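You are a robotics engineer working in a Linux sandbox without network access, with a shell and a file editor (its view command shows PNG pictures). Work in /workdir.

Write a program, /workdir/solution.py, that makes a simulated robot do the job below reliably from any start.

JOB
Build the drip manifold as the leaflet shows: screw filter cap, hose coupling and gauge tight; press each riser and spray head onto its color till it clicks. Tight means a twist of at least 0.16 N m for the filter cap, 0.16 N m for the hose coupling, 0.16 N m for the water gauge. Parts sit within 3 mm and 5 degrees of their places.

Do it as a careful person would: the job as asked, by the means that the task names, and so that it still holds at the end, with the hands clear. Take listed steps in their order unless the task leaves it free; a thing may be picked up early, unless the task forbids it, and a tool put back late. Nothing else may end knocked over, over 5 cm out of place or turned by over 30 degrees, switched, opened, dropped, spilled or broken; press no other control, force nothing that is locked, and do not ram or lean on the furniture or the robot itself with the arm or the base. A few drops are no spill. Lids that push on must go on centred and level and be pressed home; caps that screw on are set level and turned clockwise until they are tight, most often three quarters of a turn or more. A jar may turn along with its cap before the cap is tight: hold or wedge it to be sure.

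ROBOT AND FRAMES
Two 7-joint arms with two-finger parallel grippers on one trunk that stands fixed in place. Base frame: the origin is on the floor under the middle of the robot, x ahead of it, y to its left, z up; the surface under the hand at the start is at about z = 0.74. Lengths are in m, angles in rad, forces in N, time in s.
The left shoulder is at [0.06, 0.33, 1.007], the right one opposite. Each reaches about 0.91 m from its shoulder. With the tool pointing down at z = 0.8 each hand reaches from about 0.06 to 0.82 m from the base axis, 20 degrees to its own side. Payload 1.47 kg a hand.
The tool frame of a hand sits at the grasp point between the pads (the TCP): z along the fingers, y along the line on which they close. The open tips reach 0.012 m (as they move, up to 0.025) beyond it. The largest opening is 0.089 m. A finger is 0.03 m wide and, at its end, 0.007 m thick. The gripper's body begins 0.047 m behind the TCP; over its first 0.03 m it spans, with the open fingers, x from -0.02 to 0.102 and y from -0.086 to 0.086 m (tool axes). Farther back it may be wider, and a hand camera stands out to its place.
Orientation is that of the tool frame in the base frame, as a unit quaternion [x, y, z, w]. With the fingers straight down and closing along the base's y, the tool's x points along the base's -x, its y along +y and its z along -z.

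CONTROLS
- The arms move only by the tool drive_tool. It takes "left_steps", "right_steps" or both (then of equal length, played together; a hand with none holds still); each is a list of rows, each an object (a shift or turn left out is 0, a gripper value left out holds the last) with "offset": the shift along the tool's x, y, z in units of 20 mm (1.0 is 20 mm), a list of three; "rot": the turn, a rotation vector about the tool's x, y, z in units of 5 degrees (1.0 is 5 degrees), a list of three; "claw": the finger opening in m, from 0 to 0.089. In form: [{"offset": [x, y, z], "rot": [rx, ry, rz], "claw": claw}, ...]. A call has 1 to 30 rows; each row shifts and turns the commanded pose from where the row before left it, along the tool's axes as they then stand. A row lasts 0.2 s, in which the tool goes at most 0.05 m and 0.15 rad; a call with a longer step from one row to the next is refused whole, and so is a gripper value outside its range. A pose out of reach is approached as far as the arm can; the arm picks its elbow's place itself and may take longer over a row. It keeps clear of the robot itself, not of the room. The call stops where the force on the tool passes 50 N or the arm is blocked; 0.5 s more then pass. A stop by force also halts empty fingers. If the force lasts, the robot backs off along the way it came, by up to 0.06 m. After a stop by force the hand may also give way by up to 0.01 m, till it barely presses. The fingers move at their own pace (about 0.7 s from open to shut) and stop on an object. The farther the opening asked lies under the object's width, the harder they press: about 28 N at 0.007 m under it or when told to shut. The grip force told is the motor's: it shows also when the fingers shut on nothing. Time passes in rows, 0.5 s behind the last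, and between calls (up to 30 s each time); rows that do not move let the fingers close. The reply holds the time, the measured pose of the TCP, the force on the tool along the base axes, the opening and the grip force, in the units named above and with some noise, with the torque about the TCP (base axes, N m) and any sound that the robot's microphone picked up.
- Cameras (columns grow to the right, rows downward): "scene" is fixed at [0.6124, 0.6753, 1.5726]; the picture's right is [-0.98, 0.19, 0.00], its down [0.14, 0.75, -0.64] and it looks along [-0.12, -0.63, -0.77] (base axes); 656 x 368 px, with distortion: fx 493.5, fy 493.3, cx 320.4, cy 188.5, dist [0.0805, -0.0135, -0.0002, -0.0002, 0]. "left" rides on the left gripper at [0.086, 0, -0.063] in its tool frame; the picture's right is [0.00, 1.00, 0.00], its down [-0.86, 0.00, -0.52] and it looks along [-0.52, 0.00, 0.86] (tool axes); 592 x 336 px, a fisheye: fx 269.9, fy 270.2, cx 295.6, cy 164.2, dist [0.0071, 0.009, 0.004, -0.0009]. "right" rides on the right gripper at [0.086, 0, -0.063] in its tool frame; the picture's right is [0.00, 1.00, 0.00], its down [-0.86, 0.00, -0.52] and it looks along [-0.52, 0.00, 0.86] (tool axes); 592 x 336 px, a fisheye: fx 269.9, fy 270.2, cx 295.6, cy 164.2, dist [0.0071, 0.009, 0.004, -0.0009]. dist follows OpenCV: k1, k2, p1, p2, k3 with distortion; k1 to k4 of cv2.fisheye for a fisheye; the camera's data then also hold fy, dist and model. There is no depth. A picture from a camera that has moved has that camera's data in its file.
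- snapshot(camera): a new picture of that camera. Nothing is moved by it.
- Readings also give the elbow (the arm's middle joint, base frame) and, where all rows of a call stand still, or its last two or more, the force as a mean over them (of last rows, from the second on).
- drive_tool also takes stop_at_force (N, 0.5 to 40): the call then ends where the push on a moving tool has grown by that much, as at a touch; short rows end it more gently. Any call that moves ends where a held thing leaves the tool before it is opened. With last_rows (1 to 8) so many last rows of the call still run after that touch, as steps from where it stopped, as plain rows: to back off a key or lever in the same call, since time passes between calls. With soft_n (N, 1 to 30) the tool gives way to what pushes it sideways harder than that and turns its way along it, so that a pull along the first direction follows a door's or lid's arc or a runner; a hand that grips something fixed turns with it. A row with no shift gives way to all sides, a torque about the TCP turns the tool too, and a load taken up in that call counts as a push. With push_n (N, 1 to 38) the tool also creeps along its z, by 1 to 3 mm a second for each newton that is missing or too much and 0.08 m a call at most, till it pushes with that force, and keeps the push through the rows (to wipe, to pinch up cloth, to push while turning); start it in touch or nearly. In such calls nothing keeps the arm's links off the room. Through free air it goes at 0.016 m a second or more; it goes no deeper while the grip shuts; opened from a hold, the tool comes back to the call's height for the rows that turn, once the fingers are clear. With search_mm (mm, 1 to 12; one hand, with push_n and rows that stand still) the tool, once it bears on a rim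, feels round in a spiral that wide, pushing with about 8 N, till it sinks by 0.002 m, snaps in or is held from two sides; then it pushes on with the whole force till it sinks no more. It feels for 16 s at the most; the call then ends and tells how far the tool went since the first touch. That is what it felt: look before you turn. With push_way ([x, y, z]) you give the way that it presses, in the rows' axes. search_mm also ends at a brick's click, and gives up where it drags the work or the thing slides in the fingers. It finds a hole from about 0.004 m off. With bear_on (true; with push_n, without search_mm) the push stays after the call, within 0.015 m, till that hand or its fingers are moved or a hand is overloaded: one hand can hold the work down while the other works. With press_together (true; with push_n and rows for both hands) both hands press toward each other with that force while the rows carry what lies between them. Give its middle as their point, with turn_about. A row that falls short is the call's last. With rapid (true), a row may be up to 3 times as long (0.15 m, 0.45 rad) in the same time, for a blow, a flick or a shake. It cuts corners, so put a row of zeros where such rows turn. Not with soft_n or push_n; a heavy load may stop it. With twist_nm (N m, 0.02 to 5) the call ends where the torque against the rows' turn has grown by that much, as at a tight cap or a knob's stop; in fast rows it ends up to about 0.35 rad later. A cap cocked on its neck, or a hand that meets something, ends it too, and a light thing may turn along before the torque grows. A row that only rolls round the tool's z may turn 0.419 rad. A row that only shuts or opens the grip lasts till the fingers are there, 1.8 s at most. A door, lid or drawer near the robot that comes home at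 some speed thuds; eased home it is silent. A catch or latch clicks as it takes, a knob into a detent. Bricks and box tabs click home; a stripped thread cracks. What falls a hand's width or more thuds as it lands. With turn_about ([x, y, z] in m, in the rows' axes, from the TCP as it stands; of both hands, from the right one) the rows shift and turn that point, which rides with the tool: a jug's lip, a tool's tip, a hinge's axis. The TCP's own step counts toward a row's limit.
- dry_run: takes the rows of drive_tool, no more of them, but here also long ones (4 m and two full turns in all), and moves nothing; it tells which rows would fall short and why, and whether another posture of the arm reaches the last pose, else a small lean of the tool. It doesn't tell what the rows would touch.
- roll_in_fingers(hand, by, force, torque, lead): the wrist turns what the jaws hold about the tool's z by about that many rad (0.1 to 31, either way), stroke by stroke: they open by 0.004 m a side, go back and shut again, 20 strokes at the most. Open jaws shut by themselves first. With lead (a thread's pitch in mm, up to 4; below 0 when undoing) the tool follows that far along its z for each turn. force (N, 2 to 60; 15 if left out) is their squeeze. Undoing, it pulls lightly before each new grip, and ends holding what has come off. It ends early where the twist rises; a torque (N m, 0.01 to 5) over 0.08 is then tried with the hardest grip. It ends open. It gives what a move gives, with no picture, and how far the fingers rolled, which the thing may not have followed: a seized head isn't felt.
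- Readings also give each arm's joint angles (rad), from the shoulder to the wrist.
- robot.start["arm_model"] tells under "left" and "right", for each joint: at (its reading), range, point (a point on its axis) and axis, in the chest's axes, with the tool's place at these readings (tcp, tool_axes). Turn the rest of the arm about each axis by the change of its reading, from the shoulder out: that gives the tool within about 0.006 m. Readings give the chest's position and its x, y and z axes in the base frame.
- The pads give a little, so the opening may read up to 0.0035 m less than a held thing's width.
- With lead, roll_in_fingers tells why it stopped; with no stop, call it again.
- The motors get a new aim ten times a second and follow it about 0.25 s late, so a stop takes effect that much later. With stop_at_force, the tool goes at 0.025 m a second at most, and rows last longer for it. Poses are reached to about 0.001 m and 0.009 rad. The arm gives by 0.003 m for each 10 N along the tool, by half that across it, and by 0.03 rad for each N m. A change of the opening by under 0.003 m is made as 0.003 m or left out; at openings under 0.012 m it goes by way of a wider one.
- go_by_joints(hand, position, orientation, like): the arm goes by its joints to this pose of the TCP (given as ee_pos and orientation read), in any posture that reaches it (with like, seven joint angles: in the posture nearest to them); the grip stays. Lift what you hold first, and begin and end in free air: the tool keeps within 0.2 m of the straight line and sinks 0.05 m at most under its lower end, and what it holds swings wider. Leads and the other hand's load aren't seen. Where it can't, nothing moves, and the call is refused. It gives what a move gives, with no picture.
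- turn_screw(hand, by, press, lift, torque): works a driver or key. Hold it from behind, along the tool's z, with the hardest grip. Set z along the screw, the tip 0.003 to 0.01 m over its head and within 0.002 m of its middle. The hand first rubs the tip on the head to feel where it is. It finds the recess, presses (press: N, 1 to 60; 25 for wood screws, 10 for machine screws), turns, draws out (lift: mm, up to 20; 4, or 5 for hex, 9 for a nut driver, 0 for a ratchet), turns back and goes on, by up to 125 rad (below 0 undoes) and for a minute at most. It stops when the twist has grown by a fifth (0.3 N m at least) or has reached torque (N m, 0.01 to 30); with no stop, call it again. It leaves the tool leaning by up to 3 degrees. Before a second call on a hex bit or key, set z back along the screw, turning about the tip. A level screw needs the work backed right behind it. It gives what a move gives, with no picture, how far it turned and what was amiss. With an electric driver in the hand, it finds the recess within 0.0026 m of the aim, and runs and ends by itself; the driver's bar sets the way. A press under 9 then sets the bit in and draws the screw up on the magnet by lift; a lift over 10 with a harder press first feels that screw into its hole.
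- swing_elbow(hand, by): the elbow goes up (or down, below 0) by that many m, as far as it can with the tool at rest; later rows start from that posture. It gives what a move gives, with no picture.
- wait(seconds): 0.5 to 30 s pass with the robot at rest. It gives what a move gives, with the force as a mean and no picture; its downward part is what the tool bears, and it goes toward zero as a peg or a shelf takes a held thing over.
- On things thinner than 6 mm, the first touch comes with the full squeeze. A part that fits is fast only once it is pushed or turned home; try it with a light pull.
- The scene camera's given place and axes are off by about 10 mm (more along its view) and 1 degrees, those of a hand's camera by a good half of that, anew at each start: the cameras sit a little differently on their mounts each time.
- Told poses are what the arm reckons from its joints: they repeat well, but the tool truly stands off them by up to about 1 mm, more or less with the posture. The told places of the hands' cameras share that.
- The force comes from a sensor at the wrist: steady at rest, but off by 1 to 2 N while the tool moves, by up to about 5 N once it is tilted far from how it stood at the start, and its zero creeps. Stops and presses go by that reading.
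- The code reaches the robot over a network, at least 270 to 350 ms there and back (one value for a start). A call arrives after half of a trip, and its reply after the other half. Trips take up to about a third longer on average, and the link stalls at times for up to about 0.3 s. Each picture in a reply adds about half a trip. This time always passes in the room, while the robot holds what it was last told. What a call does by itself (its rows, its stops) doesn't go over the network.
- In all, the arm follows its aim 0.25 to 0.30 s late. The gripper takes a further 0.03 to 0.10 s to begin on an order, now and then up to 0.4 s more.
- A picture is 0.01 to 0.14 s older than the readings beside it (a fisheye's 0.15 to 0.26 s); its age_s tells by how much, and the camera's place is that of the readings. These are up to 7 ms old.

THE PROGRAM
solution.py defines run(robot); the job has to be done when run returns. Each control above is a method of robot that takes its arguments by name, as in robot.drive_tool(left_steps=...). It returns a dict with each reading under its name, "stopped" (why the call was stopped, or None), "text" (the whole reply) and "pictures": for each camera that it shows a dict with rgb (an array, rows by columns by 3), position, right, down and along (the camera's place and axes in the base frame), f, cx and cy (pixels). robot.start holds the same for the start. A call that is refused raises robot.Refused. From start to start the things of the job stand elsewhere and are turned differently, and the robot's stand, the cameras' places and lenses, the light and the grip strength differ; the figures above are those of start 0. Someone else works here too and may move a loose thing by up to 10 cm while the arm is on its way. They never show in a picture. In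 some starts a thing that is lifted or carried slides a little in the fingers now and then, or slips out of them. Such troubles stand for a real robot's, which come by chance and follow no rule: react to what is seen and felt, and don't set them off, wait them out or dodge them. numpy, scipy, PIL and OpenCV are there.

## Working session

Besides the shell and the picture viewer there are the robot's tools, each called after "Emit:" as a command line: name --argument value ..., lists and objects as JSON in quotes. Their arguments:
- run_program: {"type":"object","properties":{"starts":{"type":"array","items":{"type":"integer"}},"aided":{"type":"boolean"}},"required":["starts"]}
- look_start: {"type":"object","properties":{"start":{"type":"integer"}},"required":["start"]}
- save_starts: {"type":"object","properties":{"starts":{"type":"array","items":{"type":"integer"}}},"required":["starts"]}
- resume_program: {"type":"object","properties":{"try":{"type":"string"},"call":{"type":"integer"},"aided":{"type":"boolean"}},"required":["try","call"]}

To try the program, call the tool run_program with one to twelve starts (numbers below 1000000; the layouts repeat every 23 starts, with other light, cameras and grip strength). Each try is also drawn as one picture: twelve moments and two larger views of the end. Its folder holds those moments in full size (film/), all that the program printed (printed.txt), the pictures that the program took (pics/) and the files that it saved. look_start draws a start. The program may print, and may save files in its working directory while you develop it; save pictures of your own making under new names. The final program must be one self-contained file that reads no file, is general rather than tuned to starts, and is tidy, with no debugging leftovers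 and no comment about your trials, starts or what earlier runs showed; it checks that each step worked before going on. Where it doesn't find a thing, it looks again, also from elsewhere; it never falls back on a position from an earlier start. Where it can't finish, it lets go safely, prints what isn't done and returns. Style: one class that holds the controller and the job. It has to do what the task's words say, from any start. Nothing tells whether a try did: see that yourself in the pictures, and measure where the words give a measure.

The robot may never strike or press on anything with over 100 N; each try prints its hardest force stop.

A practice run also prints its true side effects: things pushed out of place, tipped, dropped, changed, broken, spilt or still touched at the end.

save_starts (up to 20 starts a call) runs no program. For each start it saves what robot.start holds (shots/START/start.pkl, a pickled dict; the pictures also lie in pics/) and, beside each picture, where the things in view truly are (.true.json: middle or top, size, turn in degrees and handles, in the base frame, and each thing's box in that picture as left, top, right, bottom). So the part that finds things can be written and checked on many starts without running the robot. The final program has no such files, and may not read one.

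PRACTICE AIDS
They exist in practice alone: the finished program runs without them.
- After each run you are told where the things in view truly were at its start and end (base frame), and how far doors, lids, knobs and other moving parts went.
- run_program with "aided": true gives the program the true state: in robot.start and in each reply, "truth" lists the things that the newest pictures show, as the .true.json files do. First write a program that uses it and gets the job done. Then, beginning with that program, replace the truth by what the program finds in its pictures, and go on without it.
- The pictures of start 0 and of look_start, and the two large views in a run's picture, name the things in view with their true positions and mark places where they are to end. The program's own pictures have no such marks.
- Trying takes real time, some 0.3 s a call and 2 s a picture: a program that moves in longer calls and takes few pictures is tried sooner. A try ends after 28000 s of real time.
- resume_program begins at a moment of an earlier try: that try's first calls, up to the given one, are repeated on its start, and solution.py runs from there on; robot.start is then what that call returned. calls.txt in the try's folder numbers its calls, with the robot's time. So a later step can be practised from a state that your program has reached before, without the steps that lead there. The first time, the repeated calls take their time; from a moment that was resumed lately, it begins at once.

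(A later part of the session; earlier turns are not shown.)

```bash
cd /workdir && wc -l src/*.py && ls runs | tail -30
```

```text
  182 src/a_geometry.py
  158 src/b2_parts.py
   78 src/b_shapes.py
  275 src/c_vision.py
  219 src/d_finding.py
  356 src/e_motion.py
  397 src/f_job.py
 1665 total
012_start13
012_start36
012_start59
013_start13
013_start36
014_start100
014_start103
015_start115
015_start120
015_start125
015_start128
015_start131
015_start137
016_start13
017_start13
018_start13
019_start13
020_start13
021_start0
021_start1
021_start2
021_start3
022_start46
022_start47
022_start50
022_start51
022_start52
022_start53
023_start52
024_start52
```

```bash
cd /workdir && cat src/e_motion.py
```

```text
# ---------------------------------------------------------------- the controller and the job

FOUND, SURE = 0.45, 0.58
TIGHT = 0.2
TURN = 2 * np.pi
LOOKOUTS = {'left': ((-320, 60), (-100, -130), (-330, -40)), 'right': ((320, 60), (100, -130), (330, -40))}


class Assembler:
    """Drives the two arms and builds the manifold. A step that fails raises RuntimeError."""

    def __init__(self, robot):
        self.robot = robot
        self.state = robot.start
        self.arms = {hand: arm_from(robot.start, hand) for hand in HANDS}
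        self.mounts = {hand: np.eye(4) for hand in HANDS}
        self.parts = kit()
        self.manifold = None
        self.fixtures = []
        self.clutter = np.full(MAP_SIZE, 125, np.int16)
        self.table = None
        self.held = None
        self.fumbled = None
        self.clicked = False
        self.looks = 0

    # ------------------------------------------------------------ readings and calls

    def tool(self, hand):
        turn = Rotation.from_quat(self.state[hand + '_orientation']).as_rotvec()
        return pose(1000 * (self.state[hand + '_ee_pos'] - TABLE), turn)

    def joints(self, hand):
        """The joint angles; of the two sets that bend the shoulder alike, the one with less twist."""
        joints = np.array(self.state[hand + '_joint angles'])
        if abs(joints[2]) > np.pi / 2 and abs(joints[0]) > np.pi / 2:
            joints[:3] = joints[:3] * (1, -1, 1) - np.pi * np.sign(joints[:3]) * (1, 0, 1)
        return joints

    def opening(self, hand):
        return 1000 * self.state[hand + '_width']

    def force(self, hand):
        return np.array(self.state[hand + '_wrist_force'])

    def twist(self, hand):
        return self.state[hand + '_torque'][2]

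    def drive(self, hand, rows, **options):
        """Play the rows; tell why they were stopped, if they were."""
        for first in range(0, len(rows), 30):
            self.state = self.robot.drive_tool(**{hand + '_steps': rows[first:first + 30]}, **options)
            self.clicked |= any(line.startswith('heard') and ('snap' in line or 'click' in line)
                                for line in self.state['text'].splitlines())
            if self.state['stopped']:
                break
        if self.held and self.opening(self.held.hand) < 0.6 * self.held.width:
            part, self.held = self.held.part, None
            part.state, part.at, self.fumbled = 'lost', self.tool(hand), hand
            raise RuntimeError(f'the {part.name} slipped from the fingers')
        return self.state['stopped']

    def move(self, hand, goal, start=None, step=45.0, **options):
        """Go straight to the goal and come to rest."""
        start = self.tool(hand) if start is None else start
        return self.drive(hand, rows_along(divided([start, goal], step)) + [{}], **options)

    def lift(self, hand, by):
        self.move(hand, raised(self.tool(hand), by), step=20)

    def grip(self, hand, opening):
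        self.drive(hand, [{'claw': min(opening, OPEN) / 1000}])

    def push_down(self, hand, force, bias):
        """Press straight down while giving way to the sides."""
        way = -self.tool(hand)[2, :3]
        self.drive(hand, [{}] * 6, push_n=float(np.clip(force + bias, 1, 38)), push_way=way.tolist(), soft_n=1)

    def snapshot(self, hand):
        picture = picture_from(self.robot.snapshot(camera=hand)['pictures'][hand], hand, self.opening(hand))
        picture.camera = picture.told @ self.mounts[hand]
        return picture

    # ------------------------------------------------------------ what stands where

    def assembly(self):
        """The shape of the manifold with the parts that are fast on it, in its own axes."""
        return MANIFOLD + [moved([part.piece], pose((part.port, 0, part.home)))[0]
                           for part in self.parts if part.state == 'done']

    def loose_things(self, but=None):
        return self.fixtures + [moved([part.piece], part.at)[0] for part in self.parts
                                if part is not but and part.state in ('loose', 'set')]

    def things(self, but=None):
        return moved(self.assembly(), self.manifold) + self.loose_things(but)

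    def relief(self, but=None, clutter=True):
        return widened(np.maximum(heights_of(self.things(but)), self.clutter * clutter))

    def over_port(self, part, height):
        return self.manifold @ pose((part.port, 0, height))

    # ------------------------------------------------------------ getting about

    def crowding(self, maps, tools, opening):
        """A cost for how near the hand comes to things at each pose; inf where it would touch."""
        return (nearness(maps, apply(tools, finger_points(opening)), 2, 6, True)
                + nearness(maps, apply(tools, body_points(opening)), 6, 16))

    def postures(self, hand, maps, tools, headroom=0.0):
        """For each tool pose the best joint angles that also reach that much higher, and their cost."""
        arm, now = self.arms[hand], self.joints(hand)
        aim = place_of(tools) - arm.points[0]
        seeds = np.tile([[0, 0.3, 0, 1.7, 0, 1.2, 0], [0, 0.3, 0, 2.0, 1.9, 1.2, 0],
                         [0, 0.3, 0, 2.0, -1.9, 1.2, 0], [*now[:6], 0]], (len(tools), 1, 1))
        seeds[:, :3, 0] = np.arctan2(aim[:, 1], aim[:, 0])[:, None] * arm.axes[0, 2]
        goals = np.repeat(tools, 4, 0)
        joints, reached = backward(arm, goals, seeds.reshape(-1, 7))
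        cost = nearness(maps, link_points(arm, joints), 56, 80)
        if headroom:
            joints, higher = backward(arm, raised(goals, headroom), joints, 8)
            reached &= higher
        strain = np.maximum(np.abs(joints - (0, 0.3, 0, 1.65, 0, 1.3, 0)) - (1.5, 0.7, 0.7, 0.85, 2.4, 0.8, 2.5), 0)
        cost += 3 * strain.sum(1) + 0.15 * np.abs(joints - now).max(1) + np.where(reached, 0, np.inf)
        best = cost.reshape(-1, 4).argmin(1) + 4 * np.arange(len(tools))
        return joints[best], cost[best]

    def choices(self, hand, maps, tools, opening, headroom):
        """The joints above, and the cost of, every tool pose of an array."""
        flat = tools.reshape(-1, 4, 4)
        tips = apply(flat, grid((-15, 15), (-opening / 2 - 7, opening / 2 + 7), (fingertip(opening),)))
        joints, cost = np.zeros((len(flat), 7)), np.full(len(flat), np.inf)
        upright = np.flatnonzero((flat[:, 2, 2] < 0.2) & (tips[..., 2].min(1) > 0.5))
        for batch in np.array_split(upright, len(upright) // 500 + 1):
            cost[batch] = self.crowding(maps, flat[batch], opening)
            clear = batch[np.isfinite(cost[batch])]
            if len(clear):
                joints[clear], posture = self.postures(hand, maps, flat[clear], headroom)
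                cost[clear] += posture
        return joints.reshape(*tools.shape[:-2], 7), cost.reshape(tools.shape[:-2])

    def grasps(self, hand, maps, places, holds, opening, headroom, step=15):
        """The best way round for the hand, for a part at each of the places in each of the holds."""
        tools = places[:, None, None] @ about(Z, np.arange(0, 360, step)) @ inverse(holds)[:, None]
        joints, cost = self.choices(hand, maps, tools, opening, headroom)
        best = (*np.indices(cost.shape[:2]), cost.argmin(2))
        return Record(tools=tools[best], joints=joints[best], cost=cost[best])

    def routes(self, hand, maps, goal, joints):
        """Clear paths to the goal that follow an even change of the joints, the best first."""
        arm, start, now = self.arms[hand], self.tool(hand), self.joints(hand)
        trial = forward(arm, np.linspace(now, joints, 13))[0]
        shifts, turns = gap(trial[:-1], trial[1:])
        along = np.linspace(now, joints, int(12 * max(shifts.max() / 43, turns.max() / 7.5)) + 2)
        direct = np.array([start, *forward(arm, along[1:-1])[0], goal])
        inward = unit((arm.points[0] - place_of(direct)) * (1, 1, 0))
        solid = [finger_points(self.opening(hand)), body_points(self.opening(hand))]
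        if self.held and self.held.hand == hand:
            solid.append(apply(self.held.hold, convex_bits(self.held.part.piece)[:, ::2].reshape(-1, 3)))
        found = []
        for level in (0, 80, 110, 140, 170, 200, 235, 270, 310, 350):
            rise = np.maximum(level - direct[:, 2, 3], 0)
            over, bent = raised(direct, rise), along
            for _ in range(7):
                bent, reached = backward(arm, over, bent, 6)
                reached |= rise == 0
                if reached.all():
                    break
                over = pose(15 * inward * ~reached[:, None]) @ over
            path = divided([start, *over, goal])
            path = path[np.append(True, np.abs(np.diff(path, axis=0)).max((1, 2)) > 1e-6)]
            points = apply(divided([raised(start, rise[0]), *over, goal], 12, 0.07)[1:], np.vstack(solid))
            if reached.all() and not intrusion(maps, points, 2).any():
                near = ((intrusion(maps, points, 16) > 0) + 5 * (intrusion(maps, points, 6) > 0)
                        + 1 * (points[..., 2].min(1) < 55)).sum()
                found.append((near + 5 * (intrusion(maps, link_points(arm, bent), 56) > 0).sum() + level / 200, path))
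        return [path for _, path in sorted(found, key=lambda entry: entry[0])]

    def follow(self, hand, maps, goal, joints):
        """Go along the best clear path that the arm can do; tell whether there was one."""
        if np.abs(joints - self.joints(hand)).max() < 1.5 and np.less(gap(self.tool(hand), goal), (12, 12)).all():
            return not self.move(hand, goal)
        for path in self.routes(hand, maps, goal, joints)[:3]:
            coarse = path[np.unique(np.linspace(0, len(path) - 1, 31).round().astype(int))]
            if 'fall short' not in self.robot.dry_run(**{hand + '_steps': rows_along(coarse)})['text']:
                stopped = self.drive(hand, rows_along(path) + [{}])
                if stopped or np.greater(gap(self.tool(hand), goal), (10, 5)).any():
                    raise RuntimeError(f'the {hand} hand did not arrive ({stopped})')
                return True
        return False

    def travel(self, hand, maps, goal, joints, opening=None):
        """Take the hand through free air to the goal, if need be by a detour, and set the fingers' opening."""
        if opening is not None and opening < self.opening(hand) - 3:
            self.grip(hand, opening)
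        if not self.follow(hand, maps, goal, joints):
            self.park(hand)
            if not self.follow(hand, maps, goal, joints):
                raise RuntimeError(f'the {hand} hand has no clear way')
        if opening is not None and abs(opening - self.opening(hand)) > 1:
            self.grip(hand, opening)

    def park(self, hand):
        """Take the hand out to its own side, and undo any twist that its shoulder has gathered."""
        shoulder, maps = self.arms[hand].points[0], self.relief(clutter=self.table is None)
        goal = pose((shoulder[0] + 230, 1.45 * shoulder[1], 330)) @ about(Z, 90 * np.sign(shoulder[1])) @ POINTING_DOWN
        joints = self.postures(hand, maps, goal[None])[0][0]
        if gap(self.tool(hand), goal)[0] > 30 and not self.follow(hand, maps, goal, joints):
            raise RuntimeError(f'the {hand} hand has no clear way aside')
        if abs(self.state[hand + '_joint angles'][2]) > 1.6:
            self.state = self.robot.go_by_joints(
                hand=hand, position=(place_of(goal) / 1000 + TABLE).tolist(),
                orientation=Rotation.from_matrix(goal[:3, :3]).as_quat().tolist(), like=joints.tolist())

    def make_way_for(self, hand):
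        self.park(HANDS[1 - HANDS.index(hand)])

    # ------------------------------------------------------------ looking

    def view(self, hand, target, distance, yaw=None, pitch=10):
        """Pictures, one or none, of the target from about this distance and direction."""
        self.make_way_for(hand)
        maps = self.relief()
        angles = grid(np.arange(0, 360, 15), (-20, -10, 0, 10, 20, 30, 40))
        tools = about(Z, angles[:, 0]) @ POINTING_DOWN @ about(Y, angles[:, 1])
        tools = pose(target - place_of(tools @ CAMERA @ pose(distance * Z))) @ tools
        sight = target + np.linspace(0.3, 1, 30)[:, None] * (place_of(tools @ CAMERA) - target)[:, None]
        solid = apply(tools, np.vstack([finger_points(OPEN), body_points(OPEN)]))
        joints, cost = self.postures(hand, maps, tools)
        cost += np.abs(angles[:, 1] - pitch) / 15
        if yaw is not None:
            cost += np.abs((angles[:, 0] - yaw + 180) % 360 - 180) / 15
        cost[(intrusion(maps, sight, 0) > 0) | (intrusion(maps, solid, 16) > 0)] = np.inf
        for k in np.argsort(cost)[:min(3, np.isfinite(cost).sum())]:
            try:
                self.travel(hand, maps, tools[k], joints[k])
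                return [self.snapshot(hand)]
            except RuntimeError as setback:
                print(f'Trying another viewpoint: {setback}.')
        return []

    def nearest_hand(self, place):
        return min(HANDS, key=lambda hand: length(self.arms[hand].points[0] - place))

    def on_bench(self, x, y, height):
        return place_of(self.manifold @ pose((x, y, height)))

    def adopt(self, pictures, reaches):
        """Fit the manifold and the cameras' mounts to the pictures, and keep them if they match."""
        manifold, changes, score = calibrate(pictures, self.manifold, reaches)
        if score > 0.35:
            self.manifold = manifold
            self.mounts = {hand: self.mounts[hand] @ changes[hand] for hand in HANDS}
            for picture in pictures:
                picture.camera = picture.told @ self.mounts[picture.hand]
        return score > 0.35

    def find_manifold(self):
        """Find the manifold from where the hands stand, else from higher up and other sides."""
        pictures = [picture_from(self.state['pictures'][hand], hand, self.opening(hand)) for hand in HANDS]
        for shift, turn in (((60, 0, 70), 40), ((60, 0, 0), 50), ((-120, 60, 0), 45), (None, None)):
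            for picture in pictures:
                read_paints(picture)
            self.manifold = rough_manifold(pictures)
            if self.adopt(pictures, (8, 5, 3, 2)):
                return pictures
            for hand, side in zip(HANDS, (1, -1)) if shift else ():
                tool = self.tool(hand)
                self.move(hand, pose(place_of(tool) + np.multiply(shift, (1, side, 1)))
                          @ about(Z, side * turn) @ pose(-place_of(tool)) @ tool)
                pictures.append(self.snapshot(hand))
        self.manifold = None
        raise RuntimeError('the manifold is nowhere to be seen')

    def survey(self):
        """Look at the bench from many sides: this tells how the cameras sit and where all things are."""
        pictures = self.find_manifold()
        self.fixtures = leaflets(pictures, self.manifold)
        for hand, side, middle in zip(HANDS, (1, -1), (-20, 70)):
            close = self.on_bench(middle, 0, 85)
            far = [self.on_bench(x, y, 130) for x, y in LOOKOUTS[hand]]
            for target, distance, yaw, pitch in ((close, 180, 15, 0), (far[0], 200, 45, 10), (close, 170, 90, 20),
                                                 (far[1], 220, 90, 25), (far[2], 200, 135, 15),
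                                                 (close, 180, 180, 25), (close, 180, 255, 5)):
                pictures += self.view(hand, target, distance, side * yaw, pitch)
        if not (self.adopt(pictures, (10, 6, 3, 2)) and self.adopt(pictures[2:], (2, 2))):
            raise RuntimeError('the pictures of the manifold do not agree')
        for picture in pictures:
            read_paints(picture)
        self.fixtures = leaflets(pictures, self.manifold)
        for picture in pictures:
            read_paints(picture, self.things())
        self.table = table_and_clutter(pictures, self.things())[0]
        for part in self.parts:
            self.spot(part, pictures)
        self.fixtures += blocks(pictures, self.parts, self.things())
        self.clutter = table_and_clutter(pictures, self.things())[1]

    def spot(self, part, pictures, least=FOUND):
        """Search the pictures for the part, on the table or else on the board; tell whether it is there."""
        others = self.things(part)
        ground = heights_of(others)[::2, ::2]
        near_table = cv2.dilate(np.uint8(self.table), np.ones((9, 9))) > 0
        score, at = search(part, pictures, others, (ground < 20) & near_table)
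        if score < SURE:
            score, at = best_of([(score, at), search(part, pictures, others, (16 < ground) & (ground < 20), 18)])
        if score > least:
            part.state, part.at = 'loose', at
        return score > least

    def look_for(self, part):
        """Look for a lost part, first round where it last was, then all over the bench; tell if it is found."""
        targets = [self.on_bench(x, y, 130) for x, y in [(0, 0), *LOOKOUTS['left'], *LOOKOUTS['right']]]
        if part.at is not None:
            last = place_of(part.at) * (1, 1, 0) + 130 * Z
            targets = [last, last] + sorted(targets, key=lambda target: length(target - last))
        pictures = []
        for target in targets:
            hand, self.looks = self.nearest_hand(target), self.looks + 1
            for picture in self.view(hand, target, 190, (20 + self.looks * 97 % 200) * (1 if hand == 'left' else -1)):
                read_paints(picture, moved(self.assembly(), self.manifold) + self.fixtures)
                pictures.append(picture)
                if self.spot(part, pictures, SURE):
                    self.review(pictures)
                    return True
        return self.spot(part, pictures)

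    def review(self, pictures):
        """Search anew for any loose part that the pictures no longer show in its place."""
        for part in self.parts:
            if part.state == 'loose':
                others = self.things(part)
                showing = [picture for picture in pictures if sees(picture, middle_of(part, part.at), others)]
                if showing and settle(part, part.at, showing, others)[0] < 0.25:
                    self.spot(part, pictures)

    def check_manifold(self, picture):
        """Follow the manifold, which may have slid; tell whether it was near its place."""
        held = moved([self.held.part.piece], picture.tool @ self.held.hold) if self.held else []
        score, at = refit(self.assembly(), self.manifold, [picture], self.loose_things() + held)
        near = score > 0.3
        if not near:
            pictures = [picture] + self.view(picture.hand, self.on_bench(0, 0, 130), 220)
            for picture in pictures:
                read_paints(picture)
            score, at = refit(self.assembly(), rough_manifold(pictures), pictures[-1:], ())
        if score <= 0.3:
            raise RuntimeError('the manifold is not where it was')
        for part in self.parts:
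            if part.state == 'set':
                part.at = at @ inverse(self.manifold) @ part.at
        self.manifold = at
        return near
```

```bash
cd /workdir && cat src/f_job.py
```

```text
    # ------------------------------------------------------------ picking a part up

    def plans(self, part, maps, places):
        """For each hand: the holds, the ways to pick the part at the places, and the cost of setting it on."""
        holds, cost = holds_for(part, places[0])
        opening, seat = part.width + 11, self.over_port(part, part.seat)[None]
        for hand in HANDS:
            picks = self.grasps(hand, maps, places, holds, opening, 65, 15 if abs(places[0, 2, 2]) > 0.9 else 180)
            sets = self.grasps(hand, maps, seat, holds, opening, part.rim - part.seat + 25)
            yield Record(hand=hand, holds=holds, picks=picks, cost=picks.cost + cost, onward=sets.cost,
                         width=part.width, opening=opening)

    def makeshifts(self, part, maps):
        """Like plans, but for a part in a tight spot, with less to spare; they lead only to a better place."""
        maps = {**maps, 2: maps[0], 6: maps[2]}
        for width, holds, cost in makeshift_holds(part):
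            for hand in HANDS:
                picks = self.grasps(hand, maps, part.at[None], holds, width + 7, 65, 10)
                yield Record(hand=hand, holds=holds, picks=picks, cost=picks.cost + cost,
                             onward=np.full(picks.cost.shape, np.inf), width=width, opening=width + 7)

    def choose_pick(self, part):
        """The best way to pick the part; one that cannot go on to its port counts as a long detour."""
        for clutter in (True, False):
            maps = self.relief(part, clutter)
            for plans in (self.plans(part, maps, part.at[None]), self.makeshifts(part, maps)):
                merit, k, plan = best_of((-cost, k, plan) for plan in plans
                                         for k, cost in enumerate((plan.cost + np.minimum(plan.onward, 7))[0]))
                if np.isfinite(merit):
                    return Record(part=part, hand=plan.hand, width=plan.width, opening=plan.opening, clutter=clutter,
                                  hold=plan.holds[k], tool=plan.picks.tools[0, k], joints=plan.picks.joints[0, k],
                                  direct=plan.onward[0, k] < 7)
        part.state = 'lost'
        raise RuntimeError(f'there is no room to grasp the {part.name}')

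    def sight(self, part, hand):
        """Look at the part from close by; the picture, if the part lay as expected."""
        picture, expected, others = self.snapshot(hand), part.at, self.things(part)
        score, at = confirm(part, expected, picture, others)
        if score < FOUND:
            read_paints(picture, moved(self.assembly(), self.manifold) + self.fixtures)
            part.state = 'lost'
            if self.spot(part, [picture], SURE):
                self.review([picture])
            raise RuntimeError(f'the {part.name} is not where it was')
        part.at = at
        if length(middle_of(part, at) - middle_of(part, expected)) < 7 and at[:3, 2] @ expected[:3, 2] > 0.96:
            return picture

    def take_hold(self, way):
        """Shut the fingers, and draw back unless they find the width that is due."""
        self.grip(way.hand, 0)
        if not -3 < self.opening(way.hand) - way.width < 3.5:
            self.grip(way.hand, way.opening)
            self.lift(way.hand, 50)
            raise RuntimeError(f'the fingers missed the {way.part.name}')

    def pick(self, part):
        way = self.choose_pick(part)
        hand, grasp = way.hand, inverse(part.at) @ way.tool
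        self.make_way_for(hand)
        self.travel(hand, self.relief(clutter=way.clutter), raised(way.tool, 65), way.joints, way.opening)
        for height in (24, 0):
            picture = self.sight(part, hand)
            if picture is None:
                return self.lift(hand, 0 if height else 40)
            if self.move(hand, raised(part.at @ grasp, height), picture.tool, step=10, stop_at_force=5):
                self.lift(hand, 50)
                raise RuntimeError(f'the fingers met something beside the {part.name}')
        self.take_hold(way)
        way.hold = inverse(self.snapshot(hand).tool) @ part.at
        self.held, part.state = way, 'held'
        self.lift(hand, 55)

    def check_hold(self, picture):
        """Follow the part if it has slid; the camera sees that only across its line of sight."""
        part, hold = self.held.part, self.held.hold
        sight = unit(middle_of(part, hold) - place_of(CAMERA))
        across, ends = np.cross(Y, sight), np.outer((0, part.top), Z)
        ways = np.array([3 * across, Y, 0.3 * sight])
        score, seen = refit_hold(part, hold, picture, ways)
        for by in (-8, 8, 14):
            other_score, other = refit_hold(part, pose(by * Z) @ hold, picture, ways)
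            if other_score > max(score + 0.15, FOUND):
                score, seen = other_score, other
        if score > 0.3 and np.abs((apply(seen, ends) - apply(hold, ends)) @ across).max() > 1.3:
            slide = (middle_of(part, seen) - middle_of(part, hold)) @ across / across[2]
            ways = np.diag((0.3 if part.top < 50 else 2, 1, 3))
            self.held.hold = refit_hold(part, pose(slide * Z) @ hold, picture, ways)[1]
        else:
            self.held.hold = pose((middle_of(part, seen) - middle_of(part, hold)) * Y * (score > 0.3)) @ hold

    def choose_place(self, maps):
        """Where to put the held part so that it can be taken to its port; the hand's pose and joints there."""
        held, part = self.held, self.held.part
        spots = pose(free_places(self.table, maps, 0.5 * part.top + 32, self.on_bench(part.port, -130, 0)))
        groups, options = [part.at[None]], []
        for rest in part.rests:
            yaws = np.arange(0, 360, 30 if abs(rest[2, 2]) < 0.9 else 360)
            if len(spots) and floor_under(part, rest) < 1 and rest[2, 2] > -0.9:
                groups.append((spots[:, None] @ about(Z, yaws) @ rest).reshape(-1, 4, 4))
        for places in groups:
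            puts = [self.grasps(held.hand, maps, raised(places, drop), held.hold[None], held.opening, 60, 10)
                    for drop in (2, 9)]
            if any(np.isfinite(put.cost).any() for put in puts):
                onward = np.min([(plan.cost + plan.onward).min(1) for plan in self.plans(part, maps, places)], 0)
                for put, extra in zip(puts, (0, 10)):
                    cost = put.cost[:, 0] + np.minimum(onward, 30) + extra + 20 * (places is groups[0])
                    options += zip(-cost, places, put.tools[:, 0], put.joints[:, 0])
        if not options:
            raise RuntimeError(f'there is no room to put the {part.name} down')
        return best_of(options)[1:]

    def put_down(self):
        maps, hand = self.relief(), self.held.hand
        place, tool, joints = self.choose_place(maps)
        self.travel(hand, maps, raised(tool, 60), joints)
        self.move(hand, raised(tool, 10))
        self.move(hand, raised(tool, -10), step=3, stop_at_force=3)
        self.release('loose', place, 60)

    def empty(self, hand, part):
        """Open the hand just above a free place, in case the part is caught in it."""
        maps = self.relief()
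        spots = free_places(self.table, maps, 90, self.on_bench(0, -110, 0))
        way = self.grasps(hand, maps, pose(spots + 30 * Z), POINTING_DOWN[None], OPEN, 60)
        if not np.isfinite(way.cost).any():
            raise RuntimeError(f'there is no room to empty the {hand} hand')
        k = way.cost.argmin()
        self.make_way_for(hand)
        self.travel(hand, maps, raised(way.tools[k, 0], 60), way.joints[k, 0])
        self.move(hand, way.tools[k, 0], step=5, stop_at_force=3)
        self.grip(hand, OPEN)
        self.lift(hand, 60)
        part.at = pose(spots[k])

    def find_again(self, part):
        """Find a lost part; one that slipped may also have lodged between the fingers."""
        hand, self.fumbled = self.fumbled, None
        if hand:
            self.lift(hand, 40)
            if self.opening(hand) < 2 and self.look_for(part):
                return
            self.empty(hand, part)
        if not self.look_for(part):
            raise RuntimeError(f'the {part.name} is nowhere to be seen')

    def release(self, state, at, rise):
        held, self.held = self.held, None
        held.part.state, held.part.at = state, at
        self.grip(held.hand, held.opening)
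        self.lift(held.hand, rise)

    # ------------------------------------------------------------ setting a part on its port

    def foot(self):
        return place_of(self.tool(self.held.hand) @ self.held.hold)

    def set_on(self, part):
        held, hand = self.held, self.held.hand
        maps, rise = self.relief(), part.rim - part.seat + 25
        way = self.grasps(hand, maps, self.over_port(part, part.seat)[None], held.hold[None], held.opening, rise)
        if not held.direct or not np.isfinite(way.cost[0, 0]):
            return self.put_down()
        self.travel(hand, maps, raised(way.tools[0, 0], rise), way.joints[0, 0])
        for offset in np.vstack([0 * X, 1.7 * about(Z, np.array([0, 180, 60, 240, 120, 300]))[:, :3, 0]]):
            for height in (5, 3.5) if not offset.any() else (4,):
                picture = self.snapshot(hand)
                self.check_hold(picture)
                if not self.check_manifold(picture):
                    return
                place = place_of(self.over_port(part, part.rim + height)) + offset
                goal = stood_on(picture.tool @ held.hold, place) @ inverse(held.hold)
                if gap(goal, picture.tool)[1] > 8:
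                    return
                touched = self.move(hand, goal, picture.tool, step=8, stop_at_force=4)
                if touched:
                    break
            if not touched and self.sink(part):
                part.turned = 0.0
                return self.release('set', self.over_port(part, self.foot()[2]), 45)
            self.lift(hand, max(part.rim - self.foot()[2], 0) + 20)
        self.lift(hand, 20)
        held.direct = False
        raise RuntimeError(f'the {part.name} does not go onto its port')

    def sink(self, part):
        """Push the held part into its seat; tell whether it went in."""
        hand = self.held.hand
        bias, self.clicked = self.force(hand)[2], False
        self.push_down(hand, 5, bias)
        if part.pitch:
            return self.foot()[2] < part.seat + 2
        for force, least in ((10, -2), (16, 1.5)):
            if part.seat + 1 < self.foot()[2] < part.rim - least:
                self.push_down(hand, force, bias)
        return self.foot()[2] < (part.rim + part.seat) / 2

    def inspect(self, part, hand):
        """Make sure from above that the part stands on its port."""
        picture = self.snapshot(hand)
        if not self.check_manifold(picture):
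            raise RuntimeError('the manifold has moved')
        score, at = settle(part, part.at, [picture], self.things(part), (4, 2, 2), 2.0)
        if score < 0.3 or length(place_of(at) - place_of(part.at)) > 6:
            part.state = 'lost'
            raise RuntimeError(f'the {part.name} is not on its port')
        return picture

    # ------------------------------------------------------------ making a part fast

    def press(self, part):
        """Press the part home with the shut fingertips."""
        maps, tip = self.relief(part), fingertip(0)
        angles = grid(np.arange(0, 360, 15), (0, -16, 16, -28, 28))
        tools = about(Z, angles[:, 0]) @ POINTING_DOWN @ about(X, angles[:, 1])
        corners = tip * Z - 6 * np.sign(tools[:, 2, 1].round(3))[:, None] * Y
        tools = tools @ pose(-corners)
        options = []
        for hand in HANDS:
            joints, cost = self.choices(hand, maps, pose(place_of(self.over_port(part, part.home + part.top))) @ tools, 0, 45)
            cost += np.abs(angles[:, 1]) / 16 + (gap(self.tool(hand), part.at)[0] > 200)
            options.append((cost.min(), hand, cost.argmin(), joints[cost.argmin()]))
        cost, hand, k, joints = min(options, key=lambda option: option[0])
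        if not np.isfinite(cost):
            raise RuntimeError(f'there is no room to press the {part.name}')

        def over_top(height):
            return pose(place_of(self.over_port(part, height + part.top))) @ tools[k]

        self.make_way_for(hand)
        self.travel(hand, self.relief(), over_top(part.home + 45), joints, 40)
        picture = self.inspect(part, hand)
        self.grip(hand, 0)
        idle = self.force(hand)
        self.move(hand, over_top(part.at[2, 3] + 3), picture.tool, step=10, stop_at_force=4)
        depth = self.bear_down(hand, idle, over_top(part.home + 1.5)[2, 3])
        if self.clicked and self.tool(hand)[2, 3] < over_top(part.home + 1.5)[2, 3]:
            part.state = 'done'
        self.lift(hand, 35 + depth)
        if part.state != 'done':
            raise RuntimeError(f'the {part.name} has not clicked')

    def bear_down(self, hand, idle, level):
        """Press in small steps till it has clicked below the level; tell how far the hand's aim went down.

        The arm bends under the load, so its aim is steered against any sideways drift or force.
        """
        start, aim, load = self.tool(hand), np.zeros(3), 0
        while load < 42 and aim[2] > -50 and not (self.clicked and self.tool(hand)[2, 3] < level):
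            step = 3 if load < 28 else 1.5
            stray = place_of(self.tool(hand) - start) - 0.25 * (self.force(hand) - idle) * (load > 2)
            aside = (aim - 0.8 * stray) * (1 + step / max(-aim[2], 9) * (load > 2))
            last, aim = aim, np.append(aside[:2], aim[2] - step)
            if self.drive(hand, rows_along(pose([last, aim]) @ start) + [{}]):
                break
            load = (self.force(hand) - idle)[2]
        return -aim[2]

    def choose_stroke(self, part):
        """The hand, hold, first pose and angle of the longest easy clockwise stroke round the part."""
        maps, options = self.relief(part), []
        spins = about(Z, -np.arange(0, 720, 10))
        for hand in HANDS:
            for slant in (0, -15, 15, -30, 30):
                hold = turning_hold(part, slant)
                tools = self.over_port(part, part.home) @ spins @ inverse(hold)
                joints, cost = self.choices(hand, maps, tools[:36], part.width + 9, part.seat - part.home + 25)
                joints, fine = np.tile(joints, (2, 1)), np.tile((cost < 5) & (np.abs(joints[:, 6]) < 2.7), 2)
                links = fine[:-1] & fine[1:] & (np.abs(np.diff(joints[:, 6])) < 0.6)
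                runs = [np.append(links[first:first + 30], False).argmin() for first in range(36)]
                first = np.argmax(runs)
                options.append((runs[first] - abs(slant) / 8, runs[first], Record(
                    part=part, hand=hand, width=part.width, opening=part.width + 9, hold=hold, direct=True,
                    spin=spins[first], joints=joints[first], angle=np.radians(10 * runs[first]))))
        _, run, stroke = max(options, key=lambda option: option[0] + 100 * (option[1] >= 4))
        if run < 4:
            raise RuntimeError(f'there is no room to turn the {part.name}')
        return stroke

    def turn(self, stroke, angle, **options):
        """Turn the hand clockwise round the part's axis; tell how far it went and if it was stopped."""
        count = int(abs(angle) / (0.3 if stroke.hold[2, 2] < -0.999 else 0.14)) + 1
        before = self.tool(stroke.hand)
        move = stroke.hold @ pose(turn=-angle / count * Z) @ inverse(stroke.hold)
        stopped = self.drive(stroke.hand, rows_along(np.array([np.eye(4), move])) * count, **options)
        went = -turn_of(self.tool(stroke.hand) @ inverse(before))[2]
        return (went + 0.3) % TURN - 0.3 if stopped else angle, stopped

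    def wind(self, part, stroke, resisting):
        """One stroke with the part gripped, in small steps once it resists; the angle, and if it still resists."""
        hand, went = stroke.hand, 0.0
        self.lift(hand, -part.pitch * stroke.angle / TURN)
        if not resisting:
            went, resisting = self.turn(stroke, stroke.angle, twist_nm=0.08)
        while resisting and went < stroke.angle and self.twist(hand) - stroke.idle < TIGHT + 0.03:
            went += self.turn(stroke, 0.06)[0]
            resisting = self.twist(hand) - stroke.idle > 0.04 or went < 0.3
        return went, resisting

    def screw(self, part):
        """Turn the part down stroke by stroke till it is tight; take it off again if it jams or never takes."""
        stroke = self.choose_stroke(part)
        hand = stroke.hand

        def first_pose(foot):
            return self.over_port(part, foot) @ stroke.spin @ inverse(stroke.hold)

        self.make_way_for(hand)
        self.travel(hand, self.relief(), first_pose(part.seat + 25), stroke.joints, stroke.opening)
        picture = self.inspect(part, hand)
        if self.move(hand, first_pose(part.at[2, 3]), picture.tool, step=10, stop_at_force=5):
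            self.lift(hand, 30)
            raise RuntimeError(f'the fingers met something beside the {part.name}')
        resisting = False
        while True:
            stroke.idle = self.twist(hand)
            self.take_hold(stroke)
            went, resisting = self.wind(part, stroke, resisting)
            part.turned += went
            part.at = self.over_port(part, max(part.seat - part.pitch * part.turned / TURN, part.home))
            twist = self.twist(hand)
            self.grip(hand, stroke.opening)
            tight = twist - self.twist(hand) > TIGHT
            if tight or part.turned > 7 * TURN:
                break
            self.turn(stroke, -went)
            self.move(hand, first_pose(part.at[2, 3]))
        if not tight or part.turned < TURN:
            self.take_off(part, stroke, went)
            raise RuntimeError(f'the {part.name} does not run down its thread')
        part.state = 'done'
        self.lift(hand, 45)

    def take_off(self, part, stroke, angle):
        """Turn the part back and lift it off its port, unless the thread holds it."""
        self.take_hold(stroke)
        self.turn(stroke, -angle)
        part.turned -= angle
        self.held, part.state = stroke, 'held'
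        if self.move(stroke.hand, raised(self.tool(stroke.hand), 25), step=2, stop_at_force=3):
            self.release('set', part.at, 45)

    # ------------------------------------------------------------ the job

    def advance(self, part):
        """Do the next step for the part."""
        if part.state == 'lost':
            self.find_again(part)
        elif part.state == 'loose':
            self.pick(part)
        elif part.state == 'held':
            self.set_on(part)
        elif part.pitch:
            self.screw(part)
        elif part.seat > part.home:
            self.press(part)
        else:
            self.inspect(part, min(HANDS, key=lambda hand: gap(self.tool(hand), part.at)[0]))
            part.state = 'done'

    def attempt(self, step, *arguments):
        """Try a step; tell whether it went through."""
        try:
            step(*arguments)
        except (RuntimeError, self.robot.Refused) as setback:
            print(f'Setback: {setback}.')
            return False
        return True

    def fit(self, part):
        """Work on the part till it is fast, or for as long as there is hope; tell whether it is fast."""
        patience = 45
        while part.state != 'done' and patience > 0:
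            patience -= 1 if self.attempt(self.advance, part) else 4
        return part.state == 'done'

    def let_go(self):
        """Lower the held part onto whatever is under it, and open the fingers."""
        self.move(self.held.hand, raised(self.tool(self.held.hand), -400), step=5, stop_at_force=3)
        self.release('lost', None, 80)

    def build(self):
        if self.attempt(self.survey):
            all(self.fit(part) for part in self.parts)
        for step in (self.put_down, self.let_go):
            if self.held:
                self.attempt(step)
        for hand in HANDS if self.manifold is not None else ():
            self.attempt(self.park, hand)
        left = [part.name for part in self.parts if part.state != 'done']
        print('Not done: ' + ', '.join(left) + '.' if left else 'The manifold is built.')


def run(robot):
    Assembler(robot).build()
```

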